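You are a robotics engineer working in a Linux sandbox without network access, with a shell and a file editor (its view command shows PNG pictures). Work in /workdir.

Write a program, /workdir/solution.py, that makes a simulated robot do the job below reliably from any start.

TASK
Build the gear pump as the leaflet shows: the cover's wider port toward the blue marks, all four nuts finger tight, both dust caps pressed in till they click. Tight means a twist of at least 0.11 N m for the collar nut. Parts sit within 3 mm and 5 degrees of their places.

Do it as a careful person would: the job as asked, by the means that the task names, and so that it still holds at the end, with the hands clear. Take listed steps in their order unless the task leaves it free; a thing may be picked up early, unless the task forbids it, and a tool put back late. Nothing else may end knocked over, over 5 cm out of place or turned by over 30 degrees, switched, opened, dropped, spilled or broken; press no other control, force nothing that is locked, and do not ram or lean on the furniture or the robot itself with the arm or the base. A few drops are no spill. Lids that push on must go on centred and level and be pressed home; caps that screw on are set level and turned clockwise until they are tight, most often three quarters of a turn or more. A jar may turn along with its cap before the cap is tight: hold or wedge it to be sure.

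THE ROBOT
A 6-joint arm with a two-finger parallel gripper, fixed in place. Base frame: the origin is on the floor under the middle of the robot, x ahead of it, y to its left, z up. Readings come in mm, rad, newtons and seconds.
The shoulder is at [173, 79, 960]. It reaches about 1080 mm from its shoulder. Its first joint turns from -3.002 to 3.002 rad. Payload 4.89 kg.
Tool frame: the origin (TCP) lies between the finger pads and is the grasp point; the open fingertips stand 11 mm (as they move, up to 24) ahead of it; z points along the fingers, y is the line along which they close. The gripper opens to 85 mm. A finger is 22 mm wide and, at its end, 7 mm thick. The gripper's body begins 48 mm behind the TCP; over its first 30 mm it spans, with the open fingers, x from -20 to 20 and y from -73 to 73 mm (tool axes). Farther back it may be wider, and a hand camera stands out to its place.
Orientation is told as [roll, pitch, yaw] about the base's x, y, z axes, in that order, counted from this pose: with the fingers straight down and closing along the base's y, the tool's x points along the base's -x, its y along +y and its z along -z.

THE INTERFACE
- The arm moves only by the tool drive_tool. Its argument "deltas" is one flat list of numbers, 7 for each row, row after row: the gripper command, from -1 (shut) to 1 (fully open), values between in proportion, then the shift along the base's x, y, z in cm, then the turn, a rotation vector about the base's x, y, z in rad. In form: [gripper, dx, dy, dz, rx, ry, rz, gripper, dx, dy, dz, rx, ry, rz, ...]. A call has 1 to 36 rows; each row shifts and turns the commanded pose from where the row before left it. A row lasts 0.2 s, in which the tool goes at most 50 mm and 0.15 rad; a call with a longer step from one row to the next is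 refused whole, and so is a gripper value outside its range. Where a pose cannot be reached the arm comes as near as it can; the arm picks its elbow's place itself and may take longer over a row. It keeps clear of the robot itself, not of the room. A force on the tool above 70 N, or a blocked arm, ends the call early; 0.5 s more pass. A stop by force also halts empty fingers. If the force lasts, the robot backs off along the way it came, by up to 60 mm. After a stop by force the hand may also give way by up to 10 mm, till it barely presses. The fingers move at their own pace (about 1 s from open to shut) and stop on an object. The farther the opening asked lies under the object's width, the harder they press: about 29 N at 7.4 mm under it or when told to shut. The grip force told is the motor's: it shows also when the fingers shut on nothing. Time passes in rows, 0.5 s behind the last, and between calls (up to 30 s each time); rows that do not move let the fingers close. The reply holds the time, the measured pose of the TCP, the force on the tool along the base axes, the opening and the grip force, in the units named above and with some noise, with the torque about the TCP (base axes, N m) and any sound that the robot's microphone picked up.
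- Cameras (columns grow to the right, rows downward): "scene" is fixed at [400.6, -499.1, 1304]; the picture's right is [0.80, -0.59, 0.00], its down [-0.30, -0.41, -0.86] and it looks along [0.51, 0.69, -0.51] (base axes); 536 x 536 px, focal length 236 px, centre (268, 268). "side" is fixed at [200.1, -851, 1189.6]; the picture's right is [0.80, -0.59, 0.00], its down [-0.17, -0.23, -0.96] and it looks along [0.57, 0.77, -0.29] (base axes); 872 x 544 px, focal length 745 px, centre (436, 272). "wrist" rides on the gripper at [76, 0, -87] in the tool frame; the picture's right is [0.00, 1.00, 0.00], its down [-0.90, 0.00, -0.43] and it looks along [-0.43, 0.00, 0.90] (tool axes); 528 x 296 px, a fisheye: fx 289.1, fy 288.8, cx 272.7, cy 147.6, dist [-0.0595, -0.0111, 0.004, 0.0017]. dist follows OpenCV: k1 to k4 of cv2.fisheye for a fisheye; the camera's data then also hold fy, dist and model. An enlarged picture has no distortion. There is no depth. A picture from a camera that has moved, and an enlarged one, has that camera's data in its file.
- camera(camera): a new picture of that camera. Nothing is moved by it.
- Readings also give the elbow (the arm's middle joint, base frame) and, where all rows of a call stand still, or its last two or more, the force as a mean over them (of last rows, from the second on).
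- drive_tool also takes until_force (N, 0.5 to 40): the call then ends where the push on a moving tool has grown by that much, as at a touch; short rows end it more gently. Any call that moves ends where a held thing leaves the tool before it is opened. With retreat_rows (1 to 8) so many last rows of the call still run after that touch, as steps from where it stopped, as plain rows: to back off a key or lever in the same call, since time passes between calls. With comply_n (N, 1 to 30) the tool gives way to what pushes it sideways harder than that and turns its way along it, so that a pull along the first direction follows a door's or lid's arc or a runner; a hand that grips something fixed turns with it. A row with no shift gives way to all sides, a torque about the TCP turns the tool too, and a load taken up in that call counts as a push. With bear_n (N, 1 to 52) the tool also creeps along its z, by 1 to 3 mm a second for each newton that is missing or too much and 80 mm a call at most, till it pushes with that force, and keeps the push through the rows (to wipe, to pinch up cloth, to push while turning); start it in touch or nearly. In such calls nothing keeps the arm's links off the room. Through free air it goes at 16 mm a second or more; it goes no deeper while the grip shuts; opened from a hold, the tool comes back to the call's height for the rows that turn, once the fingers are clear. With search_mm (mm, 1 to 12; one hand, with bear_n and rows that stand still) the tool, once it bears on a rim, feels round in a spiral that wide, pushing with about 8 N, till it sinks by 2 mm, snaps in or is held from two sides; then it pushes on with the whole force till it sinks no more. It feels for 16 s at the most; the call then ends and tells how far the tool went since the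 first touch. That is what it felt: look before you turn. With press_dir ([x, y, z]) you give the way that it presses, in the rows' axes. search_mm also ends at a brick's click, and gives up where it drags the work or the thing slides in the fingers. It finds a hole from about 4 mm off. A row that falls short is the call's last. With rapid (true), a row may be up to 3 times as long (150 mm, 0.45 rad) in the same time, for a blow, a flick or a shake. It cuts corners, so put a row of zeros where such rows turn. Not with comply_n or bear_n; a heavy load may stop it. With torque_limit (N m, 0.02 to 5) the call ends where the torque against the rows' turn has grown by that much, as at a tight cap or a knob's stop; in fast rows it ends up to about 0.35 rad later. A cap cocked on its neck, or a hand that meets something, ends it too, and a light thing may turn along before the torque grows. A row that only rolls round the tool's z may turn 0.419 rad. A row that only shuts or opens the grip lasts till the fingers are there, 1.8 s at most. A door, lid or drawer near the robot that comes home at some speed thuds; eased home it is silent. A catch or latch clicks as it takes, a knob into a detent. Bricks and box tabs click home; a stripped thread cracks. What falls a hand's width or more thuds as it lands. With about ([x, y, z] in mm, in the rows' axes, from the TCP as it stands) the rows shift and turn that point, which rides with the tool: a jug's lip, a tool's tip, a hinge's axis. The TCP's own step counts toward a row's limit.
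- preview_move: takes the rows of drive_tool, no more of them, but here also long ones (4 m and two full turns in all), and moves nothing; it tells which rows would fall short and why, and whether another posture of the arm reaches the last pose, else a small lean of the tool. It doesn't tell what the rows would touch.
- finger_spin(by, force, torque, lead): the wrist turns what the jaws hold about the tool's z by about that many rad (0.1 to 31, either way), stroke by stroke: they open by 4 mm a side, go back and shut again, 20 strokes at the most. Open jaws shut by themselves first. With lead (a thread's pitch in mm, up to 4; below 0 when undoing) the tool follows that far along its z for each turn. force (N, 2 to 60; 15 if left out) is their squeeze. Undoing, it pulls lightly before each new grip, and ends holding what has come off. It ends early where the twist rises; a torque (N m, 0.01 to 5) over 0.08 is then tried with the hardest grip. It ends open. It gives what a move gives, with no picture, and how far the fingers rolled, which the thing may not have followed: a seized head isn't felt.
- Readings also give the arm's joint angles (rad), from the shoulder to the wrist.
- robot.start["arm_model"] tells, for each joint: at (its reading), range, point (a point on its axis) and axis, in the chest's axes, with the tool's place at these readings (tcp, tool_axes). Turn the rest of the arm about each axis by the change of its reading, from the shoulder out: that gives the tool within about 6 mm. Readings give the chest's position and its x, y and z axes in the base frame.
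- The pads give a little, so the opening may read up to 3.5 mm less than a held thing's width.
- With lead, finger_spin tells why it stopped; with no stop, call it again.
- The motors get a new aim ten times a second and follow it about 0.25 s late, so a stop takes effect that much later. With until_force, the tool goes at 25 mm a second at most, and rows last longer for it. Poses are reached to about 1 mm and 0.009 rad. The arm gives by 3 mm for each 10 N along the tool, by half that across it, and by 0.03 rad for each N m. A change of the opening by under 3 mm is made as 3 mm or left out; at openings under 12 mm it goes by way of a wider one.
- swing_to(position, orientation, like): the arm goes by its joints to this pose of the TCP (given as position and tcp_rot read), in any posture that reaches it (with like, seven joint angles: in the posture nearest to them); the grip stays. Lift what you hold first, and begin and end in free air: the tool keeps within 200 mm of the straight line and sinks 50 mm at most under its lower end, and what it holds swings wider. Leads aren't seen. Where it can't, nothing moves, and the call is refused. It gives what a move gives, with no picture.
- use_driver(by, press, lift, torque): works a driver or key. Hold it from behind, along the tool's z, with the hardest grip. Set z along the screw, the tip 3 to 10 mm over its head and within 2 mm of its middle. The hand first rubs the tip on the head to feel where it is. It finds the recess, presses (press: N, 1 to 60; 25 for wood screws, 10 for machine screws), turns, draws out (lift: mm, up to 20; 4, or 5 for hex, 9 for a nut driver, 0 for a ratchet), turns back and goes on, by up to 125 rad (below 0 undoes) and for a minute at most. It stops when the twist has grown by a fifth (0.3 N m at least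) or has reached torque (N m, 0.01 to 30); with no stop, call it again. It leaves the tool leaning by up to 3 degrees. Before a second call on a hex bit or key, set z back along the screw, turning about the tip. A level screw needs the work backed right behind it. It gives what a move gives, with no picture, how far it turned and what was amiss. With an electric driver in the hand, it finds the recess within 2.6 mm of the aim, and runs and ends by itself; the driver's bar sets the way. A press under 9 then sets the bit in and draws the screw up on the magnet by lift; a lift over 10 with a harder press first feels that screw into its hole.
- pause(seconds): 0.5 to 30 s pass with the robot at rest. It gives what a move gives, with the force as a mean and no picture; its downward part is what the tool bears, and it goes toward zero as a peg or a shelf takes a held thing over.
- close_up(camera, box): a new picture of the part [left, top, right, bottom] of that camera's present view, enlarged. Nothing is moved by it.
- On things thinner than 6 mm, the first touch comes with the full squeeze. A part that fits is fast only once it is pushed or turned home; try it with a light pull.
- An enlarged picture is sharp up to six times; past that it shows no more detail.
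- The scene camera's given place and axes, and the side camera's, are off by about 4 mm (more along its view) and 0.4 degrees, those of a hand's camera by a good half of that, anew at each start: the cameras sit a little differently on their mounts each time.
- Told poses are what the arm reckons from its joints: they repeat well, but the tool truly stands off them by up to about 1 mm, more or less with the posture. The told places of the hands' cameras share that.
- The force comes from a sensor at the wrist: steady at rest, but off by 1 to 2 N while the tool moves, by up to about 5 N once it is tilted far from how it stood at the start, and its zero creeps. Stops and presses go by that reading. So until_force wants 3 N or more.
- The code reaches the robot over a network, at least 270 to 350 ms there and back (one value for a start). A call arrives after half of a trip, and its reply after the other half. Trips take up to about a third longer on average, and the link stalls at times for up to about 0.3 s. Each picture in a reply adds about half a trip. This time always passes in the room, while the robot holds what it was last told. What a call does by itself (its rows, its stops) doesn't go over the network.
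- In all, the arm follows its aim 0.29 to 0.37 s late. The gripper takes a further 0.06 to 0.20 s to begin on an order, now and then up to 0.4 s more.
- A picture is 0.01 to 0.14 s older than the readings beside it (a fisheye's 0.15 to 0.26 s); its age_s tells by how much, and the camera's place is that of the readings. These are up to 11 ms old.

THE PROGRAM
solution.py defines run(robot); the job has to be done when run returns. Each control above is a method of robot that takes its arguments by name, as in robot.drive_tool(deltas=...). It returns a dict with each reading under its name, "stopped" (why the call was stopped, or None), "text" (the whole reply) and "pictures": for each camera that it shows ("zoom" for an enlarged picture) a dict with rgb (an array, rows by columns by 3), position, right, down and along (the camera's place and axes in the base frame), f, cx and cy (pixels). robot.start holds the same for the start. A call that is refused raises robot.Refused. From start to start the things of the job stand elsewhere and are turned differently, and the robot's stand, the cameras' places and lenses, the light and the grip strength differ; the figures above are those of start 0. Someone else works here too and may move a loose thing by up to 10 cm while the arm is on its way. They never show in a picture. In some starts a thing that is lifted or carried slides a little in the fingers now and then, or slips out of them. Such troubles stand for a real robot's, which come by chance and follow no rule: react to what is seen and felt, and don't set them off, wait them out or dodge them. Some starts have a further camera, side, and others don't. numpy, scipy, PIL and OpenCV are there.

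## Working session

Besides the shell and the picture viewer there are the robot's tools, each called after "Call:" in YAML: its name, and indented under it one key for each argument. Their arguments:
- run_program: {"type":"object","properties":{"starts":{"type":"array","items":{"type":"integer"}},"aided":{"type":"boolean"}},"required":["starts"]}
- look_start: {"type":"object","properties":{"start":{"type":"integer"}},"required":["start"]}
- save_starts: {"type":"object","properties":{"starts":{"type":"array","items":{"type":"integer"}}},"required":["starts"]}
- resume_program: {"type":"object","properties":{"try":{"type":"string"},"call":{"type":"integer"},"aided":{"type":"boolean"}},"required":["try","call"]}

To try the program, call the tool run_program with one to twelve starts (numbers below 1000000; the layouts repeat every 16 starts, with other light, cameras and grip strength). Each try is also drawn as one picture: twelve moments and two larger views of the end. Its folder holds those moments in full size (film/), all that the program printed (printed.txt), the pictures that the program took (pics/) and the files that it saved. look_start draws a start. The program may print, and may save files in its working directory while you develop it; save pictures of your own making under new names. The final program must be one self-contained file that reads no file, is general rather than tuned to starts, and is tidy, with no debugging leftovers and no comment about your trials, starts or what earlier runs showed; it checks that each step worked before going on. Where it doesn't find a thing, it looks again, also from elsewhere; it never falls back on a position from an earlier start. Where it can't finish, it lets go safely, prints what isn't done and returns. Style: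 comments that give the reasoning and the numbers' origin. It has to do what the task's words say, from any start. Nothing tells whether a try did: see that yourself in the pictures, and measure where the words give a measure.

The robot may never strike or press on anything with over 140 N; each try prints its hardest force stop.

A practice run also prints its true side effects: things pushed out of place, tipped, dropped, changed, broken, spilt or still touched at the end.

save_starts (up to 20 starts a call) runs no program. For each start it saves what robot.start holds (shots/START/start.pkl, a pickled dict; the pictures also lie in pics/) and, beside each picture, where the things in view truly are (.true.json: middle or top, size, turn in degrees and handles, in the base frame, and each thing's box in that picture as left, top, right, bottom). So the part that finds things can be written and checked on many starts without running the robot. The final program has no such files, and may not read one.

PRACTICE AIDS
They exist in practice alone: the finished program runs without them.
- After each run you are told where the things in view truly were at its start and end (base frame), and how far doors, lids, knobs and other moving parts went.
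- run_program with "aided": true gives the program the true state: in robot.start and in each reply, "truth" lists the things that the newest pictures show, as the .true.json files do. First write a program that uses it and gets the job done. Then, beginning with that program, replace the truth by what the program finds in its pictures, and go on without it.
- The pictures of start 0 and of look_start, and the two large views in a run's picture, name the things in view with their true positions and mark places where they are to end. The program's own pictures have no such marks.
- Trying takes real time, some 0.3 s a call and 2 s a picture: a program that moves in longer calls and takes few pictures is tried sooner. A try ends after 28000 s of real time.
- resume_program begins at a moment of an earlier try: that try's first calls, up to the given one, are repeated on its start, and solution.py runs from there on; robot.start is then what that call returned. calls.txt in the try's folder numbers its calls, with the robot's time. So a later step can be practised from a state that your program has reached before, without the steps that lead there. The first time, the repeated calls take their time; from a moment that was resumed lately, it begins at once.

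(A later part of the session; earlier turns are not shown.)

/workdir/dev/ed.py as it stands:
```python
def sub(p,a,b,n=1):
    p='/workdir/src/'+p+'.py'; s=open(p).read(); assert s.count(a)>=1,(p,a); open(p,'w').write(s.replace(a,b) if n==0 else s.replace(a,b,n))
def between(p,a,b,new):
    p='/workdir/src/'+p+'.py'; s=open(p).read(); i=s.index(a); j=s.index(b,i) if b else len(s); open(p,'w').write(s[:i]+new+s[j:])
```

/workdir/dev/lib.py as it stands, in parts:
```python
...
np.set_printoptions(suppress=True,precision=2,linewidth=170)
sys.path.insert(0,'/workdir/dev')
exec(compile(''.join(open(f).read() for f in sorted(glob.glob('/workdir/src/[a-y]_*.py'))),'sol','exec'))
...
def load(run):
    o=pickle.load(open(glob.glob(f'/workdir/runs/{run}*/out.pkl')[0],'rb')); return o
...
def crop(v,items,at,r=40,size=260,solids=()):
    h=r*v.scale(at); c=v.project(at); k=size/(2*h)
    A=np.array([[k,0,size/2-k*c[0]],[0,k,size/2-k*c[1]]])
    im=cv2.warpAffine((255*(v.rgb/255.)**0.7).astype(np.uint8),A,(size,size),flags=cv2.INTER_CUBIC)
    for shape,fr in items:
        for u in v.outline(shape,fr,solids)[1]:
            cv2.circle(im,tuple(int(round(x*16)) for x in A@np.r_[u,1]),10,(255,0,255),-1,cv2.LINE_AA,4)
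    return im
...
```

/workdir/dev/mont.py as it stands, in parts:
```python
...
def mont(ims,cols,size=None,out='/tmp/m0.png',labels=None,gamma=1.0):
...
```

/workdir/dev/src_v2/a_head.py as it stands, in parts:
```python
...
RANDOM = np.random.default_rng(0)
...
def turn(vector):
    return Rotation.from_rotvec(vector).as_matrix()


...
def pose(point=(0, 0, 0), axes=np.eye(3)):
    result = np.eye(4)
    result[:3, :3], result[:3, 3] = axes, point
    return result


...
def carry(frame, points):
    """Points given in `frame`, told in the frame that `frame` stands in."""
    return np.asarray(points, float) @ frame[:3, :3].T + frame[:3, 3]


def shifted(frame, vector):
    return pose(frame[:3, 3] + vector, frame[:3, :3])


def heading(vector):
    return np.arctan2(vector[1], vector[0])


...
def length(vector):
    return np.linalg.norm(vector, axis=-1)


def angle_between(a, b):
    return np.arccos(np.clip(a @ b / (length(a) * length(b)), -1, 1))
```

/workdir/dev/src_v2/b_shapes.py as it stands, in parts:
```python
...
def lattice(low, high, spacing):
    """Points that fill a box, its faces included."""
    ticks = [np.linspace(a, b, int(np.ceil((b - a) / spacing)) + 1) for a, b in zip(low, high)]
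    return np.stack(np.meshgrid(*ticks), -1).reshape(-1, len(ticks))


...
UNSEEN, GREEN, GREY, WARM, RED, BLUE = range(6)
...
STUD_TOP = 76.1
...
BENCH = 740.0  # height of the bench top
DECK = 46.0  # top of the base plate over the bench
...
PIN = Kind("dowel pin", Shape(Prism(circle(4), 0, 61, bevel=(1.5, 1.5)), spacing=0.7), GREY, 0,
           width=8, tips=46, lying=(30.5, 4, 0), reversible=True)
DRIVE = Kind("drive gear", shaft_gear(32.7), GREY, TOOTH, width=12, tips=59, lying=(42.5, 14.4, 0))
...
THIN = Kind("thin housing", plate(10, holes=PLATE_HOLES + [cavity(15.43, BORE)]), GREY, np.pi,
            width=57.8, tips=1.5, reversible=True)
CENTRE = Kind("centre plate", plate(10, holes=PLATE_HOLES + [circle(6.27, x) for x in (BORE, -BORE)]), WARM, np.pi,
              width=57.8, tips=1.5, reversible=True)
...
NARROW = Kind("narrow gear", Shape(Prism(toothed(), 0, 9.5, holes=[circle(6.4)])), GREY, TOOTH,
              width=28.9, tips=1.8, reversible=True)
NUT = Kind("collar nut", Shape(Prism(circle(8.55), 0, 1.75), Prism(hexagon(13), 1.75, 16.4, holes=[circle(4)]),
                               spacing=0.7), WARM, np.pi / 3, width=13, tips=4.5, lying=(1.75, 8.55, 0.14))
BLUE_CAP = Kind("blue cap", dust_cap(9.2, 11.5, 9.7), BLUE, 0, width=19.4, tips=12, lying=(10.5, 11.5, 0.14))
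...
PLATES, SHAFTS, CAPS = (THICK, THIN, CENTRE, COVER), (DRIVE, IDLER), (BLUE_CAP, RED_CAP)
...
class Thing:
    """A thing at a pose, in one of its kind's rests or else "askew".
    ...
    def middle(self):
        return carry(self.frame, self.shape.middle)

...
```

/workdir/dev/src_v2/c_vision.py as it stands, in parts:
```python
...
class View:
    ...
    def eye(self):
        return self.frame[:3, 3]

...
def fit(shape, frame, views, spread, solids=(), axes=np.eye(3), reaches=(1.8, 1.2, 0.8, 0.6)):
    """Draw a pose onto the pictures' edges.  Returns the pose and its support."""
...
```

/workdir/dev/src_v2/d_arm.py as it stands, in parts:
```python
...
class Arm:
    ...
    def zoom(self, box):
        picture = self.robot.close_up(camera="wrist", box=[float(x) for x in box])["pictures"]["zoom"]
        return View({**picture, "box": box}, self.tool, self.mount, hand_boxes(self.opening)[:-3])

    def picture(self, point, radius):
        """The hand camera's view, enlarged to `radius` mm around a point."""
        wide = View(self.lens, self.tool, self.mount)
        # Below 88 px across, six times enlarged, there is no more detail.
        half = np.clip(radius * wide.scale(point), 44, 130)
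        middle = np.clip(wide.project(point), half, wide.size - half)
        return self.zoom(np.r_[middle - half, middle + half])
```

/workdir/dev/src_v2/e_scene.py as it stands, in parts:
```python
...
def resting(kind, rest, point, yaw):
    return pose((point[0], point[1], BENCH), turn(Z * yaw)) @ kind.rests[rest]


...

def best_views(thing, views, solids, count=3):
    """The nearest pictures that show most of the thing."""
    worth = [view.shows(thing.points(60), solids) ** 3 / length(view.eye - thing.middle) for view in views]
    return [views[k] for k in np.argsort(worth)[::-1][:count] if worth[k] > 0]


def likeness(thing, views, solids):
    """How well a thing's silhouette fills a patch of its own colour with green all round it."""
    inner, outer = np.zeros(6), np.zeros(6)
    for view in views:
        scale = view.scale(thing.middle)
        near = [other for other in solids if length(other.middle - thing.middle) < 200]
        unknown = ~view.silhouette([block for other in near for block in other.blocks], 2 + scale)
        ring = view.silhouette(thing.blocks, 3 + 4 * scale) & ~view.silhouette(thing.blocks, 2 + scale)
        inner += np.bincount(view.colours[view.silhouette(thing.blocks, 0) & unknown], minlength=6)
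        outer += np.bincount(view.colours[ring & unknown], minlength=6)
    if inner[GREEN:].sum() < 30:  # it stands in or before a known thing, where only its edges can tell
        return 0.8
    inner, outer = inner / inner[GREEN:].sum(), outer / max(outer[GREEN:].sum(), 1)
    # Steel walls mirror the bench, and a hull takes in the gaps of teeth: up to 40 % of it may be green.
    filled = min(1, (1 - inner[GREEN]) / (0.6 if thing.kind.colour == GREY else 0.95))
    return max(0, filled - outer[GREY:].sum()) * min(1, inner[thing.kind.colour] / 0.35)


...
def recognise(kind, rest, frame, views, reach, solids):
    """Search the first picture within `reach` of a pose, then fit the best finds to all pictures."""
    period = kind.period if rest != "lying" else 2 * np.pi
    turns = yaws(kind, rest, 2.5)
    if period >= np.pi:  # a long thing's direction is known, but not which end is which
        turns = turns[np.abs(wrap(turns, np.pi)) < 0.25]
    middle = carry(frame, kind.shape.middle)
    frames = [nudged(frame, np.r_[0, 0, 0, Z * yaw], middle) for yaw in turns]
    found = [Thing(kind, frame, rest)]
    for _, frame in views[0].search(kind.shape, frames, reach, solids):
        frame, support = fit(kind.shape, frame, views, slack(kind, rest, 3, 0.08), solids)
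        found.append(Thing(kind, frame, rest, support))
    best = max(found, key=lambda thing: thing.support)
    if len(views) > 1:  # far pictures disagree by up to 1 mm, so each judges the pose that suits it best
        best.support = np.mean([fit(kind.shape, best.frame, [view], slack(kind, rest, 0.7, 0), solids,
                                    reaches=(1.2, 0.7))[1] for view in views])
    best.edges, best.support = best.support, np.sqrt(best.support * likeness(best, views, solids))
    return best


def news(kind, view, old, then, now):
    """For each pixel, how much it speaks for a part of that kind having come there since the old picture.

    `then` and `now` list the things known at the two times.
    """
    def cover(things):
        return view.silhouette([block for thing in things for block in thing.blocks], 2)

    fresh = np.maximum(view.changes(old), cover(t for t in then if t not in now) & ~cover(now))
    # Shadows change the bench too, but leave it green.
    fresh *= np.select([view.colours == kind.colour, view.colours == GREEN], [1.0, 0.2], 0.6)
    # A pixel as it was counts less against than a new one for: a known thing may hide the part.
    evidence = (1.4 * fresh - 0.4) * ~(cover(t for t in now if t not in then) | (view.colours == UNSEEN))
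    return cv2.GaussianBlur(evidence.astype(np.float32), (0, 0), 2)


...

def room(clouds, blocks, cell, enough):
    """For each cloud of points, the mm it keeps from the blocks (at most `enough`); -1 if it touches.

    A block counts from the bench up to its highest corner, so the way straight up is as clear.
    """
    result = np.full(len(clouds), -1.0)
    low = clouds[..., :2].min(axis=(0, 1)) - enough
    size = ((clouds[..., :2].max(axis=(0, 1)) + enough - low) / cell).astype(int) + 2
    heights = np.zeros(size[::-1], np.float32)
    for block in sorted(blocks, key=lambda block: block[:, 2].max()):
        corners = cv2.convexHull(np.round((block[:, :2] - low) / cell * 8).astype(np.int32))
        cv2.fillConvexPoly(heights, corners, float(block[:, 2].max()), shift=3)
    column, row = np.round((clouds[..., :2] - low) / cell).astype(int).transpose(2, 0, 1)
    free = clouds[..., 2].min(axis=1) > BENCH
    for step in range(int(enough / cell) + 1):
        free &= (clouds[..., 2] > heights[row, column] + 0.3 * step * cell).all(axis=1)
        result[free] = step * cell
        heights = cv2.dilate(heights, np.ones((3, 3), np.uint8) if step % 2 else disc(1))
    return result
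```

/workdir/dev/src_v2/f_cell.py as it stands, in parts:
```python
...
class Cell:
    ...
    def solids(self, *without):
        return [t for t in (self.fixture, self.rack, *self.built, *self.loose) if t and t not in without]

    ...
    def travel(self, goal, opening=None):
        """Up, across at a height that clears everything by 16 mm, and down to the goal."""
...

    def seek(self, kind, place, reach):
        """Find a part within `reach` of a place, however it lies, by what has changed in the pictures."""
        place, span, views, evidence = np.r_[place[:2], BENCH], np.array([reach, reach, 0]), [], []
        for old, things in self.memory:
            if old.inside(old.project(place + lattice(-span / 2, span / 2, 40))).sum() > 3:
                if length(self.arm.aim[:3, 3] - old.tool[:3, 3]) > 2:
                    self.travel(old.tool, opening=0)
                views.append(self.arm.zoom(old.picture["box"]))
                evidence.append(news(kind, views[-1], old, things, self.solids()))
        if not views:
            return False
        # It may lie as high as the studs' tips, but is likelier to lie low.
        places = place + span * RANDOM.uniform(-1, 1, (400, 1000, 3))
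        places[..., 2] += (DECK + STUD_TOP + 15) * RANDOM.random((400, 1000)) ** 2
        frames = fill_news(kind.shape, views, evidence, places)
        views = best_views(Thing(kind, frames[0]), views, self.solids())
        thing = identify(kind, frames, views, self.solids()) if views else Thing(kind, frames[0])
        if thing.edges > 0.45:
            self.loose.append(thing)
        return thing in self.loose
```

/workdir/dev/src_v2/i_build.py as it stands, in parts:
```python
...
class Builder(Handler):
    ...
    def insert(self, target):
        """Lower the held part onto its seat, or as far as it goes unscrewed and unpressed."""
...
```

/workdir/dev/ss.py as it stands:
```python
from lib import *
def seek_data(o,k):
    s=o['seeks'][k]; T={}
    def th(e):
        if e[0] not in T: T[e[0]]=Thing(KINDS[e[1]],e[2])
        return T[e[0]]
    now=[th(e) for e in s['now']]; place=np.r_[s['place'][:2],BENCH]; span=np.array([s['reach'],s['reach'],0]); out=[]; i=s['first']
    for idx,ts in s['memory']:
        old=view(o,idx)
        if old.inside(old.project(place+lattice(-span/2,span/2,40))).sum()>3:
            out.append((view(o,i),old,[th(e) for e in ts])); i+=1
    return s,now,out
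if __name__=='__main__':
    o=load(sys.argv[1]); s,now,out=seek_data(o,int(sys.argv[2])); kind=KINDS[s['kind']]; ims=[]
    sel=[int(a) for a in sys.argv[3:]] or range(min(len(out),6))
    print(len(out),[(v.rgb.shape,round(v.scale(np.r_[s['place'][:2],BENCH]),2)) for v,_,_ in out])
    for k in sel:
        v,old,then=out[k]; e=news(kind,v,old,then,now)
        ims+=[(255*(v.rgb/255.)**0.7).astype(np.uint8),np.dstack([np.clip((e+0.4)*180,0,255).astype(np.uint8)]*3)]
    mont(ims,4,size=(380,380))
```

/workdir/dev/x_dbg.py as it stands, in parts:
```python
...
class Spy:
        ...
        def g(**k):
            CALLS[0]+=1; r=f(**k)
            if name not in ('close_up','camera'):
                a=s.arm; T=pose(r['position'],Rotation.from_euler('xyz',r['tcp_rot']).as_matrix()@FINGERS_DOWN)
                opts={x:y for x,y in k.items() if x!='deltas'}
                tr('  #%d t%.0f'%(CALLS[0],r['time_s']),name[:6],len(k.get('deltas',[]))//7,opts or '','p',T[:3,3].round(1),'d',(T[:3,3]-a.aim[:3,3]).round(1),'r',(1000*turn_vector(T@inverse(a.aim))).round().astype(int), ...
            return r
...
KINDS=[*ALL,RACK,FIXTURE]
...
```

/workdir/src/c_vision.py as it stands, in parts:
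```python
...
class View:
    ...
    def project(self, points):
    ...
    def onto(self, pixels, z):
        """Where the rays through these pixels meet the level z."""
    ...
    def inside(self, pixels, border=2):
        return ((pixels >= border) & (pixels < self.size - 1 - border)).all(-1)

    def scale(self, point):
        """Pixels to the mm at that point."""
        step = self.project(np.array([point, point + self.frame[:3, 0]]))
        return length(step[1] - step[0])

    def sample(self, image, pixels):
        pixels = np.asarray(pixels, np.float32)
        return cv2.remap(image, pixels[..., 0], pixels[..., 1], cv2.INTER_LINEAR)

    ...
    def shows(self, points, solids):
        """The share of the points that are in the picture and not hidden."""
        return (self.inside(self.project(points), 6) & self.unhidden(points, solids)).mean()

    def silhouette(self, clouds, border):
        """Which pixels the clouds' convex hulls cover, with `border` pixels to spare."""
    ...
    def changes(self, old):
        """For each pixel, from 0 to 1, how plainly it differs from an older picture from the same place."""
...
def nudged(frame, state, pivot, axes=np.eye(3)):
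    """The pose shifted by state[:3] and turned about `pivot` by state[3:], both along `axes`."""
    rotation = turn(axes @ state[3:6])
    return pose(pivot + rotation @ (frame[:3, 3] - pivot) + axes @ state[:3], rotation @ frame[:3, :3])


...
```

View /tmp/m0.png

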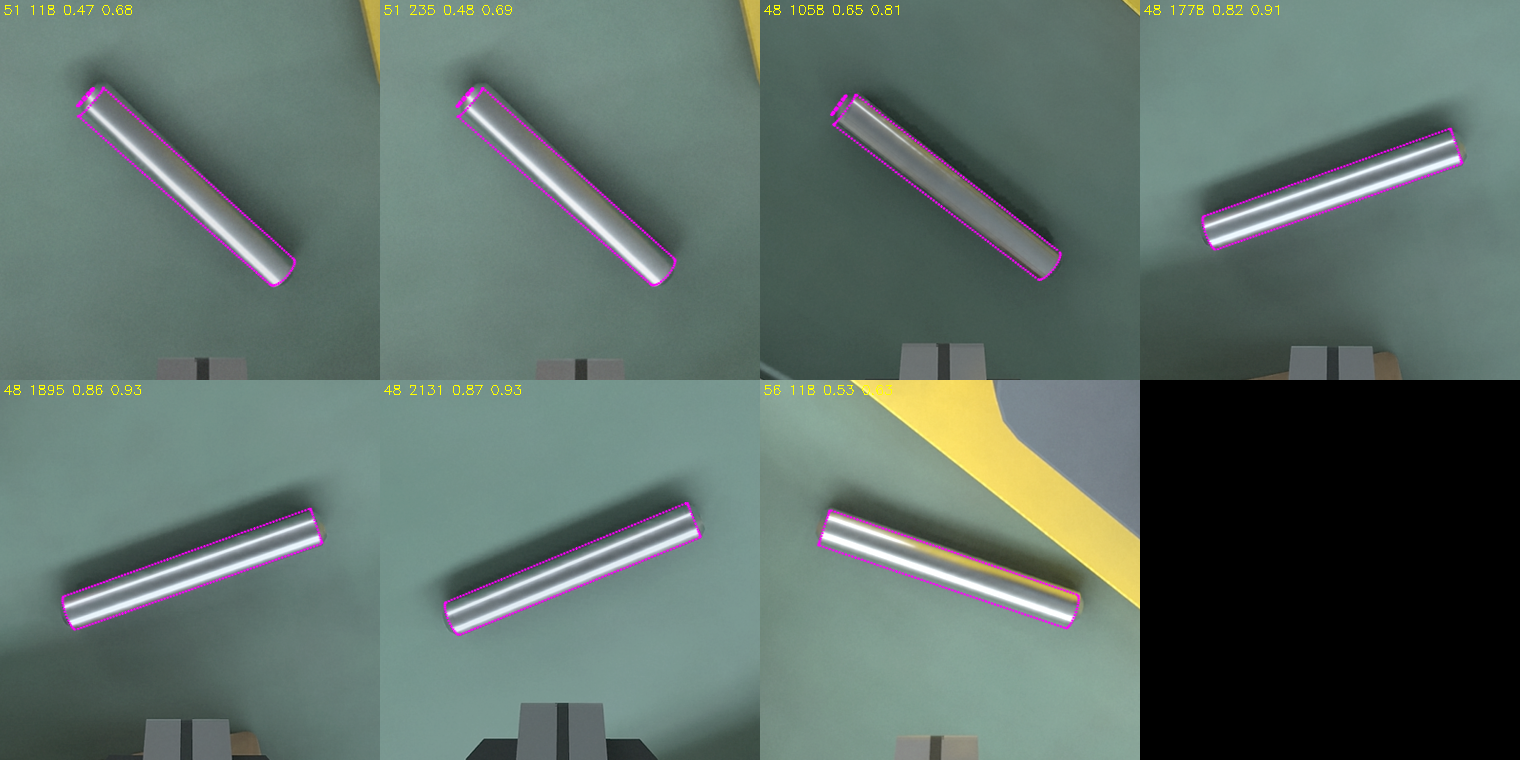

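```bash
cd /workdir && cat > /tmp/e2.py <<'E'
import sys; sys.path.insert(0,'/workdir/dev')
from ed import *
between('e_scene','def news(kind','def room(clouds','''class Hunt:
    """Finds a part, however it lies, by what has changed between pictures from the same places."""
    CELL = 2.5

    def __init__(self, kind, solids):
        self.kind, self.solids, self.views, self.evidence = kind, solids, [], []
        self.body = kind.shape.filling[RANDOM.choice(len(kind.shape.filling), 70)] - kind.shape.middle
        points = np.vstack([carry(thing.frame, thing.shape.filling) for thing in solids])
        self.low = points.min(axis=0) - 2 * self.CELL
        cells = ((points - self.low) / self.CELL).astype(int)
        self.taken = np.zeros(cells.max(axis=0) + 2, bool)
        self.taken[tuple(cells.T)] = True

    def compare(self, view, old, then):
        """Weigh how each pixel speaks for the part.  `then` lists the things known in the old picture."""
        def cover(things, border=2.0):
            return view.silhouette([block for thing in things for block in thing.blocks], border)

        gone, come = [t for t in then if t not in self.solids], [t for t in self.solids if t not in then]
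        known = cover(self.solids)
        fresh = np.maximum(view.changes(old), cover(gone) & ~known)
        fresh *= np.select([view.colours == self.kind.colour, view.colours == GREEN], [1.0, 0.15], 0.6)
        # A known thing also changes with the shadows and mirror images of what has come or gone.
        fresh[known & cover(gone + come, 30)] *= 0.3
        fresh[cover(come) | (view.colours == UNSEEN)] = 0
        # Less its surroundings, so that a patch counts only if it is of the part's size.
        wide = 1.5 * self.kind.shape.half.min() * view.scale(view.onto(view.centre, BENCH + DECK))
        fresh = fresh.astype(np.float32)
        self.evidence.append(cv2.GaussianBlur(fresh, (0, 0), 1.5) - cv2.blur(fresh, (int(4 * wide),) * 2))
        self.views.append(view)

    def worth(self, points):
        """For each row of points, the mean evidence in the pictures that show it.  None may be in a thing."""
        total, count = 0, 0.7
        for view, evidence in zip(self.views, self.evidence):
            pixels = view.project(points)
            total, count = total + view.sample(evidence, pixels), count + view.inside(pixels)
        cells = np.clip(((points - self.low) / self.CELL).astype(int), 0, np.array(self.taken.shape) - 1)
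        return total / count - (self.taken[tuple(cells.T)].T | (points[..., 2] < BENCH))

    def fills(self, middles, axes):
        """How well the part explains the evidence in each pose.  The lower ones are the likelier."""
        return self.worth(self.body @ axes.transpose(0, 2, 1) + middles[:, None]).mean(axis=1) \\
            - 0.001 * (middles[:, 2] - BENCH)

    def guesses(self, places):
        """Poses, the best first: random ones at the likeliest places climb, while the worst drop out."""
        shape = self.kind.shape
        middles = places.reshape(-1, 3)[RANDOM.choice(np.argsort(self.worth(places), axis=None)[-1000:], 2000)]
        axes = Rotation.from_quat(RANDOM.normal(size=(2000, 4))).as_matrix()
        for size in np.geomspace(0.5, 0.015, 36):
            steps = RANDOM.normal(0, size, (5, len(axes), 6)) * (np.arange(5) > 0)[:, None, None]
            middles = (middles + steps[..., :3] * shape.radius / 2).reshape(-1, 3)
            axes = (turn(steps[..., 3:].reshape(-1, 3)).reshape(5, -1, 3, 3) @ axes).reshape(-1, 3, 3)
            scores = self.fills(middles, axes).reshape(5, -1)
            keep = np.argsort(-scores.max(axis=0))[:max(int(0.8 * scores.shape[1]), 24)]
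            keep += scores.argmax(axis=0)[keep] * scores.shape[1]
            middles, axes = middles[keep], axes[keep]
        return [pose(middle - turned @ shape.middle, turned) for middle, turned in zip(middles, axes)]

    def judged(self, thing):
        fill = self.fills(thing.middle[None], thing.frame[None, :3, :3])[0]
        thing.support = np.sqrt(max(fill, 0) * thing.edges)
        return thing

    def at_rest(self, thing, views):
        """The thing in each of its kind's rests on the bench that its height and tilt come near to."""
        kind, tilt = self.kind, angle_between(thing.frame[:3, 2], Z)
        frame = thing.frame @ nudged(np.eye(4), np.r_[0, 0, 0, np.pi * X * (kind.reversible and tilt > 2)],
                                     kind.shape.middle)
        for rest in kind.rests:
            placed = resting(kind, rest, (0, 0), heading(frame[:3, 2 if rest == "lying" else 0]))
            off = thing.middle - carry(placed, kind.shape.middle)
            if abs(off[2]) < 6 and angle_between(placed[:3, 2], frame[:3, 2]) < 0.4:
                yield self.judged(recognise(kind, rest, shifted(placed, off * (1, 1, 0)), views, 5, self.solids))

    def find(self, places):
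        """The part as it best fits both the evidence and the pictures' edges."""
        kind, shape, frames = self.kind, self.kind.shape, self.guesses(places)
        views = best_views(Thing(kind, frames[0]), self.views, self.solids, 4, apart=True)
        if not views:
            return Thing(kind, frames[0])

        def fitted(frame, state):
            frame = nudged(frame, state, carry(frame, shape.middle), frame[:3, :3])
            frame, edges = fit(shape, frame, views, [2, 2, 2, 0.15, 0.15, 0.15], self.solids, reaches=(2.5, 1.5, 0.8))
            return self.judged(Thing(kind, frame, "askew", edges))

        # A silhouette hardly tells one end from the other, nor a gear's teeth from its gaps.
        flips = [np.r_[0, 0, 0, v] for v in (0 * X, np.pi * X, Z * min(kind.period / 2, np.pi), np.pi * Y)]
        found = [fitted(frame, flips[k % 4]) for k, frame in enumerate(frames)]
        for count in (3, 2):
            found = sorted(found, key=lambda thing: -thing.support)[:count]
            found += [fitted(thing.frame, flip + RANDOM.normal(0, 1, 6) * np.repeat([1, 1.5 / shape.radius], 3))
                      for thing in found for flip in flips + flips[:1] * 2]
        found.sort(key=lambda thing: -thing.support)
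        found += [rested for thing in found[:2] for rested in self.at_rest(thing, views)]
        # A plain rest on the bench is the likelier, and has less freedom to fit.
        return max(found, key=lambda thing: thing.support * (1 if thing.rest == "askew" else 1.12))


''')
between('e_scene','def best_views','def likeness','''def best_views(thing, views, solids, count=3, apart=False):
    """The nearest pictures that show most of the thing; with `apart`, from well different sides."""
    rays = np.array([view.eye - thing.middle for view in views])
    worth = np.array([view.shows(thing.points(60), solids) ** 3 for view in views]) / length(rays)
    chosen = []
    while len(chosen) < count and worth.max() > 0:
        k = worth.argmax()
        chosen.append(views[k])
        worth *= [np.clip(angle_between(ray, rays[k]) / 0.6, 0.1, 1) if apart else 1 for ray in rays]
        worth[k] = 0
    return chosen


''')
between('f_cell','    def seek(self',None,'''    def seek(self, kind, place, reach):
        """Add the part to the loose ones if it is found within `reach` of a place."""
        place, span, hunt = np.r_[place[:2], BENCH], np.array([reach, reach, 0]), Hunt(kind, self.solids())
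        for old, things in self.memory:
            if old.inside(old.project(place + lattice(-span / 2, span / 2, 40))).sum() > 3:
                if length(self.arm.aim[:3, 3] - old.tool[:3, 3]) > 2:
                    self.travel(old.tool, opening=0)
                hunt.compare(self.arm.zoom(old.picture["box"]), old, things)
        if not hunt.views:
            return False
        # It may lie as high as the studs' tips, but is likelier to lie low.
        places = place + span * RANDOM.uniform(-1, 1, (400, 1000, 3))
        places[..., 2] += (DECK + STUD_TOP + 15) * RANDOM.random((400, 1000)) ** 2
        thing = hunt.find(places)
        if thing.support > 0.3:
            self.loose.append(thing)
        return thing in self.loose
''')
E
python3 /tmp/e2.py; cat > dev/t27.py <<'E'
# offline hunt: t27 RUN:idx,idx ...
from ss import *
ims=[];lab=[]
for a in sys.argv[1:]:
    run,idx=a.split(':'); o=load(run)
    for k in map(int,idx.split(',')):
        s,now,out=seek_data(o,k); kind=KINDS[s['kind']]; t0=time.time()
        h=Hunt(kind,now)
        for v,old,then in out: h.compare(v,old,then)
        place=np.r_[s['place'][:2],BENCH]; places=place+np.array([s['reach'],s['reach'],0])*RANDOM.uniform(-1,1,(400,1000,3)); places[...,2]+=(DECK+STUD_TOP+15)*RANDOM.random((400,1000))**2
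        t1=time.time(); g=h.guesses; G=[]
        h.guesses=lambda p:(G.extend(g(p)),G.append(time.time()),G[:-1])[-1]
        t=h.find(places); g0=Thing(kind,G[0]); f=lambda t:h.fills(t.middle[None],t.frame[None,:3,:3])[0]
        print(run[-2:],k,kind.name[:6],len(out),'t %.0f %.0f %.0f'%(t1-t0,G[-1]-t1,time.time()-G[-1]),'guess',g0.middle.round(),'%.2f'%f(g0),'->',t.rest,t.middle.round(1),t.frame[:3,2].round(2),'fill %.2f e %.2f s %.2f'%(f(t),t.edges,t.support),flush=True)
        vs=best_views(t,h.views,now,2,True) or h.views
        for v in vs[:2]: ims.append(crop(v,[(t.shape,t.frame)],t.middle,t.shape.radius+14,250,now)); lab.append('%s %d %s %.2f'%(run[-2:],k,t.rest,t.support))
mont(ims,6,labels=lab)
E
python3 dev/t27.py 020_start48:0,8,9,10,12,15 020_start51:0,9,14 020_start54:0,1,3,9 020_start56:0,1
```

```text
48 0 dowel  16 t 3 6 4 guess [851. -93. 815.] 0.21 -> askew [851.9 -92.6 816.3] [0.05 0.02 1.  ] fill 0.19 e 0.54 s 0.32
48 8 dowel  17 t 3 6 4 guess [ 928. -101.  755.] 0.33 -> askew [ 928.  -102.2  754.8] [-0.18 -0.89  0.41] fill 0.31 e 0.45 s 0.37
48 9 dowel  17 t 3 6 7 guess [ 947. -100.  745.] 0.47 -> lying [ 947.5 -100.9  744.1] [ 0.45 -0.89  0.  ] fill 0.45 e 0.72 s 0.57
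48 10 red ca 15 t 3 5 4 guess [977. -64. 750.] 0.57 -> askew [979.5 -63.2 748.5] [-0.52 -0.26  0.81] fill 0.52 e 0.43 s 0.48
48 12 dowel  17 t 3 6 6 guess [ 817. -244.  746.] 0.46 -> lying [ 818.  -244.4  743.9] [ 0.05 -1.    0.  ] fill 0.45 e 0.65 s 0.54
48 15 dowel  15 t 3 6 7 guess [ 817. -244.  747.] 0.44 -> lying [ 818.6 -244.   743.9] [ 0.04 -1.    0.  ] fill 0.42 e 0.66 s 0.53
51 0 dowel  15 t 3 6 8 guess [655. 317. 747.] 0.39 -> askew [653.3 314.4 747.7] [ 0.3   0.95 -0.02] fill 0.37 e 0.55 s 0.45
51 9 drive  13 t 3 5 14 guess [361. 432. 788.] 0.53 -> standing [357.3 431.9 779.7] [0. 0. 1.] fill 0.47 e 0.64 s 0.55
51 14 thin h 14 t 3 6 7 guess [367. 465. 747.] 0.71 -> standing [367.1 465.7 745.3] [0. 0. 1.] fill 0.69 e 0.88 s 0.78
54 0 drive  13 t 2 4 12 guess [813. -65. 756.] 0.64 -> lying [810.9 -66.4 754.6] [-0.95  0.3   0.  ] fill 0.63 e 0.48 s 0.55
54 1 centre 16 t 2 4 6 guess [869. 186. 751.] 0.64 -> askew [871.9 187.2 748.6] [-0.05 -0.12 -0.99] fill 0.63 e 0.49 s 0.56
54 3 centre 13 t 2 4 5 guess [832. 158. 763.] 0.62 -> askew [832.5 154.2 767.4] [-0.11 -0.54 -0.84] fill 0.58 e 0.21 s 0.35
54 9 centre 12 t 2 4 5 guess [831. 154. 758.] 0.65 -> askew [831.6 151.8 758.6] [-0.13 -0.24 -0.96] fill 0.63 e 0.54 s 0.59
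56 0 dowel  18 t 4 6 8 guess [799. -91. 746.] 0.38 -> lying [798.  -91.6 744.3] [-0.34  0.94  0.  ] fill 0.34 e 0.71 s 0.50
56 1 dowel  18 t 4 7 6 guess [793. -93. 746.] 0.38 -> lying [792.3 -93.5 744.2] [ 0.33 -0.95  0.  ] fill 0.35 e 0.62 s 0.46
```

View /tmp/m0.png

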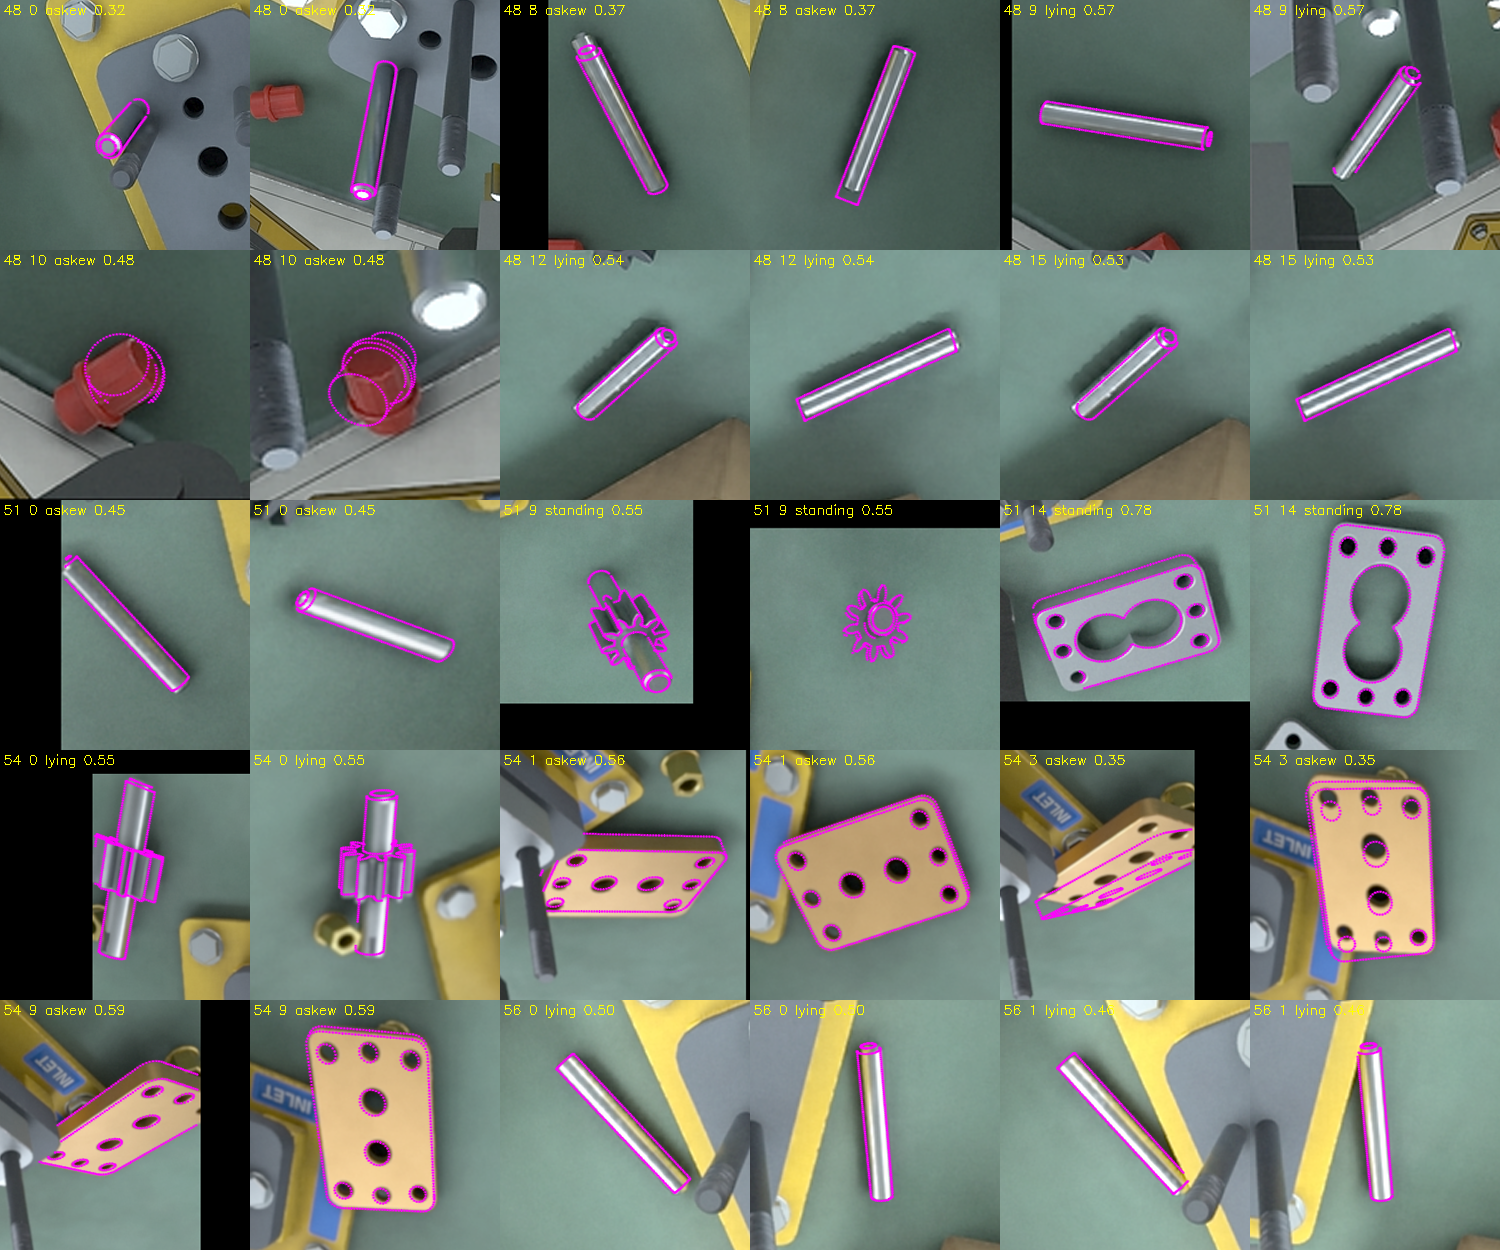

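```bash
cd /workdir && cat > /tmp/e3.py <<'E'
import sys; sys.path.insert(0,'/workdir/dev')
from ed import *
between('e_scene','        for size in np.geomspace(0.5, 0.015, 36)','            keep +=','''        for size in np.geomspace(0.5, 0.015, 36):
            tries = max(5, 1500 // len(axes))
            steps = RANDOM.normal(0, size, (tries, len(axes), 6)) * (np.arange(tries) > 0)[:, None, None]
            middles = (middles + steps[..., :3] * shape.radius / 2).reshape(-1, 3)
            axes = (turn(steps[..., 3:].reshape(-1, 3)).reshape(tries, -1, 3, 3) @ axes).reshape(-1, 3, 3)
            scores = self.fills(middles, axes).reshape(tries, -1)
            keep = np.argsort(-scores.max(axis=0))[:max(int(0.8 * scores.shape[1]), 24)]
''')
between('e_scene','    def at_rest(self','    def find(self, places)','')
between('e_scene','        found.sort(key=lambda thing: -thing.support)','def room(clouds','''        best = max(found, key=lambda thing: thing.support)
        rested = [recognise(kind, rest, resting(kind, rest, best.middle, yaw), views, 10, self.solids)
                  for rest in kind.rests for yaw in np.arange(0, 3, 0.45 if rest == "lying" or kind in PLATES else 3)]
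        rested = max(map(self.judged, rested), key=lambda thing: thing.support)
        # A plain rest has less freedom to fit; with nothing near to lean on, it is all but certain.
        leans = self.within(best.points(100)[:, None] + lattice((-4, -4, -4), (4, 4, 0), 4)).any()
        return best if best.support > rested.support * (1.1 if leans else 1.5) else rested


''')
between('e_scene','        cells = np.clip(((points - self.low) / self.CELL)','    def fills(','''        return total / count - (self.within(points) | (points[..., 2] < BENCH))

''')
sub('e_scene','    def worth(self, points):','''    def within(self, points):
        """Which of the points lie in a known thing."""
        cells = np.clip(((points - self.low) / self.CELL).astype(int), 0, np.array(self.taken.shape) - 1)
        return self.taken[tuple(cells.T)].T

    def worth(self, points):''')
E
python3 /tmp/e3.py; python3 dev/t27.py 020_start48:0,8,10,1,13,14,17 020_start51:0,10,12 020_start54:1,2,3,6,9,12 020_start56:3,5
```

```text
48 0 dowel  16 t 4 9 7 guess [851. -93. 815.] 0.21 -> askew [851.8 -92.6 816.1] [-0.06 -0.02 -1.  ] fill 0.19 e 0.56 s 0.32
48 8 dowel  17 t 2 7 9 guess [ 928. -101.  754.] 0.33 -> lying [ 932.6 -105.   744.3] [0.01 1.   0.  ] fill 0.19 e 0.73 s 0.37
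48 10 red ca 15 t 2 6 7 guess [977. -64. 752.] 0.57 -> lying [984.8 -64.8 749. ] [-0.93  0.34 -0.12] fill 0.51 e 0.65 s 0.58
48 1 dowel  16 t 2 6 6 guess [850. -92. 813.] 0.19 -> askew [851.7 -92.5 816.3] [-0.05 -0.02 -1.  ] fill 0.18 e 0.54 s 0.31
48 13 dowel  17 t 3 7 6 guess [ 809. -212.  763.] 0.21 -> lying [ 816.9 -218.9  744.1] [ 0.03 -1.    0.  ] fill 0.26 e 0.34 s 0.30
48 14 dowel  21 t 3 9 7 guess [ 817. -243.  746.] 0.46 -> lying [ 818.2 -243.8  744.1] [ 0.04 -1.    0.  ] fill 0.41 e 0.67 s 0.53
48 17 dowel  9 t 1 4 6 guess [ 761. -386.  744.] 0.49 -> lying [ 762.2 -382.5  743.9] [0.09 1.   0.  ] fill 0.44 e 0.65 s 0.53
51 0 dowel  15 t 3 8 8 guess [654. 315. 747.] 0.38 -> lying [656.9 315.9 744.2] [-0.29 -0.96  0.  ] fill 0.33 e 0.47 s 0.39
51 10 drive  15 t 2 7 15 guess [360. 432. 788.] 0.52 -> standing [357.6 432.2 779.6] [0. 0. 1.] fill 0.45 e 0.65 s 0.54
51 12 drive  23 t 4 12 25 guess [358. 432. 794.] 0.52 -> standing [357.3 432.  779.4] [0. 0. 1.] fill 0.42 e 0.64 s 0.52
54 1 centre 16 t 3 9 14 guess [870. 184. 748.] 0.65 -> askew [872.  187.1 748.4] [0.05 0.12 0.99] fill 0.63 e 0.48 s 0.55
54 2 centre 19 t 4 9 11 guess [863. 185. 758.] 0.63 -> askew [872.  187.3 750.3] [ 0.   -0.09 -1.  ] fill 0.62 e 0.52 s 0.56
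54 3 centre 13 t 2 7 14 guess [831. 159. 761.] 0.63 -> standing [833.7 156.4 745. ] [0. 0. 1.] fill 0.45 e 0.16 s 0.26
54 6 centre 12 t 3 7 9 guess [830. 155. 760.] 0.64 -> askew [830.6 151.2 758.8] [0.14 0.46 0.88] fill 0.61 e 0.34 s 0.45
54 9 centre 12 t 2 5 8 guess [833. 155. 763.] 0.64 -> standing [833.6 158.8 745.1] [0. 0. 1.] fill 0.53 e 0.20 s 0.32
54 12 centre 12 t 2 6 10 guess [830. 154. 763.] 0.64 -> askew [829.5 153.1 762.9] [0.11 0.38 0.92] fill 0.62 e 0.38 s 0.48
56 3 dowel  18 t 3 8 8 guess [793. -91. 747.] 0.36 -> lying [791.6 -89.8 744.3] [-0.31  0.95  0.  ] fill 0.31 e 0.67 s 0.45
56 5 dowel  16 t 2 7 9 guess [792. -91. 745.] 0.36 -> lying [791.1 -90.2 744.2] [-0.3   0.95  0.  ] fill 0.31 e 0.66 s 0.45
```

View /tmp/m0.png

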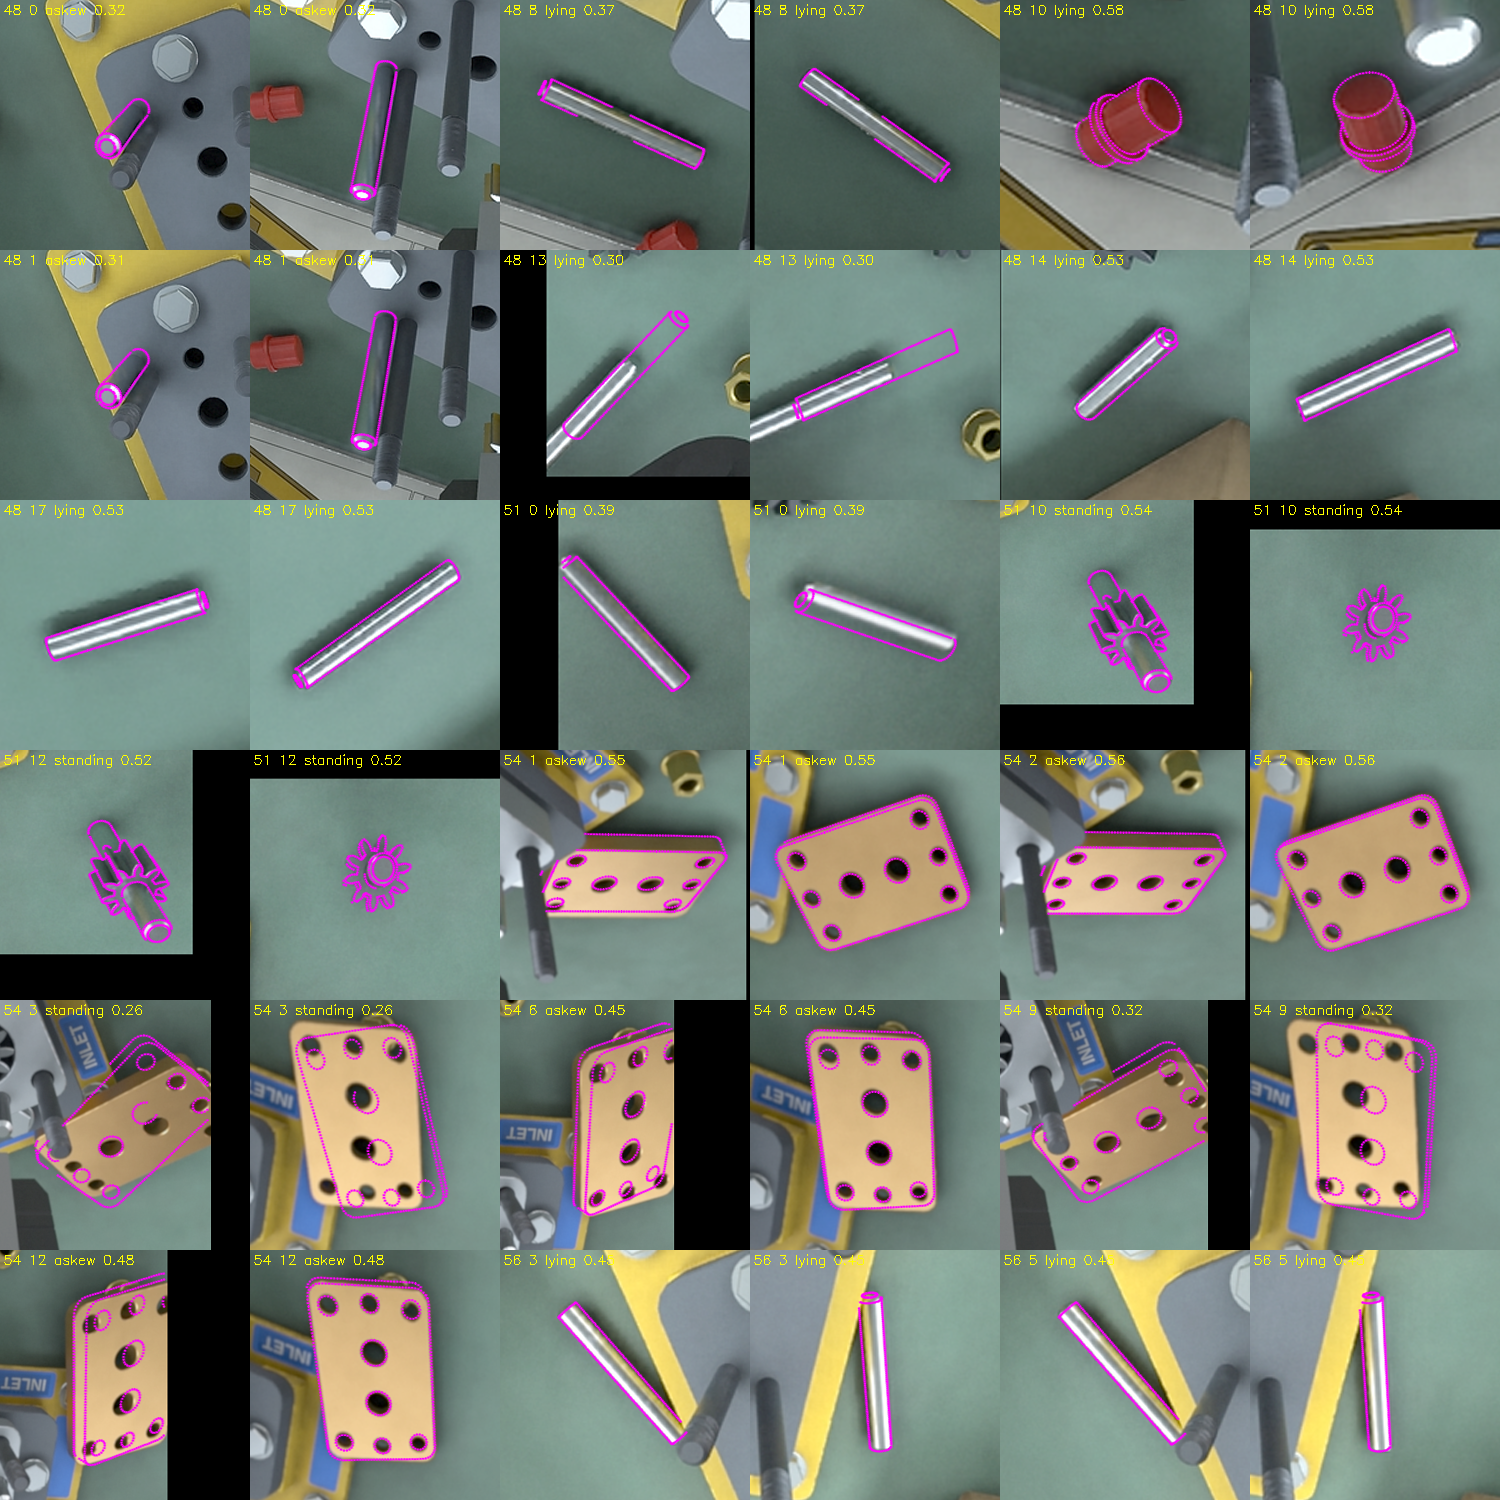

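```bash
cd /workdir && cat > /tmp/e4.py <<'E'
import sys; sys.path.insert(0,'/workdir/dev')
from ed import *
sub('e_scene','''            frame, edges = fit(shape, frame, views, [2, 2, 2, 0.15, 0.15, 0.15], self.solids, reaches=(2.5, 1.5, 0.8))''','''            frame, edges = fit(shape, frame, views, [3, 3, 3, 0.2, 0.2, 0.2], self.solids,
                               reaches=np.geomspace(1 + shape.radius / 10, 0.8, 6))''')
E
python3 /tmp/e4.py; python3 dev/t27.py 020_start54:1,2,3,4,6,9,12,15 020_start48:0
```

```text
54 1 centre 16 t 3 7 13 guess [865. 188. 756.] 0.64 -> askew [872.  187.1 748.5] [-0.05 -0.12 -0.99] fill 0.61 e 0.49 s 0.55
54 2 centre 19 t 3 9 14 guess [867. 185. 751.] 0.63 -> askew [872.  187.3 750.4] [ 0.   -0.09 -1.  ] fill 0.62 e 0.52 s 0.57
54 3 centre 13 t 2 7 13 guess [832. 159. 763.] 0.63 -> askew [830.4 152.2 760.2] [0.13 0.33 0.93] fill 0.55 e 0.35 s 0.44
54 4 centre 19 t 4 10 15 guess [835. 157. 764.] 0.63 -> standing [829.1 164.7 745. ] [0. 0. 1.] fill 0.43 e 0.15 s 0.25
54 6 centre 12 t 2 6 13 guess [829. 152. 755.] 0.64 -> askew [830.  151.9 759.1] [0.13 0.23 0.96] fill 0.62 e 0.59 s 0.60
54 9 centre 12 t 2 5 14 guess [833. 157. 758.] 0.65 -> askew [831.4 152.1 758.4] [-0.13 -0.24 -0.96] fill 0.62 e 0.54 s 0.58
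54 12 centre 12 t 2 6 14 guess [832. 153. 756.] 0.65 -> askew [830.9 152.  758.3] [-0.12 -0.22 -0.97] fill 0.63 e 0.49 s 0.55
54 15 centre 12 t 2 6 21 guess [834. 155. 766.] 0.65 -> askew [829.9 153.  762.4] [0.12 0.37 0.92] fill 0.60 e 0.38 s 0.48
48 0 dowel  16 t 3 8 11 guess [850. -93. 813.] 0.20 -> askew [852.7 -91.7 816.1] [-0.02  0.01 -1.  ] fill 0.17 e 0.61 s 0.32
```

```bash
cd /workdir && cat > dev/t28.py <<'E'
from ss import *
for run,k,extra,kinds in (('020_start51',9,(DRIVE,'standing',(357.5,432),0),(PIN,DRIVE,NARROW,NUT,THIN)),('020_start54',0,None,(NUT,CENTRE,NARROW,BLUE_CAP)),('020_start51',14,None,(PIN,NUT,NARROW))):
    o=load(run); s,now,out=seek_data(o,k)
    if extra: now=now+[Thing(extra[0],resting(*extra))]
    for kind in kinds:
        h=Hunt(kind,now)
        for v,old,then in out: h.compare(v,old,then)
        place=np.r_[s['place'][:2],BENCH]; places=place+np.array([s['reach'],s['reach'],0])*RANDOM.uniform(-1,1,(400,1000,3)); places[...,2]+=(DECK+STUD_TOP+15)*RANDOM.random((400,1000))**2
        t=h.find(places); print(run[-2:],k,kind.name,t.rest,t.middle.round(),'e %.2f s %.2f'%(t.edges,t.support),flush=True)
E
python3 dev/t28.py
```

```text
51 9 dowel pin askew [500. 344. 759.] e 0.29 s 0.04
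51 9 drive gear askew [481. 350. 760.] e 0.12 s 0.05
51 9 narrow gear askew [475. 355. 764.] e 0.21 s 0.09
51 9 collar nut askew [477. 359. 765.] e 0.16 s 0.12
51 9 thin housing askew [470. 339. 755.] e 0.06 s 0.02
54 0 collar nut askew [839. -73. 756.] e 0.19 s 0.23
54 0 centre plate askew [805. -63. 763.] e 0.24 s 0.26
54 0 narrow gear standing [805. -68. 745.] e 0.20 s 0.31
54 0 blue cap lying [809. -65. 751.] e 0.34 s 0.33
51 14 dowel pin askew [374. 437. 752.] e 0.39 s 0.33
51 14 collar nut inverted [406. 478. 748.] e 0.21 s 0.25
51 14 narrow gear standing [290. 540. 745.] e 0.24 s 0.35
```

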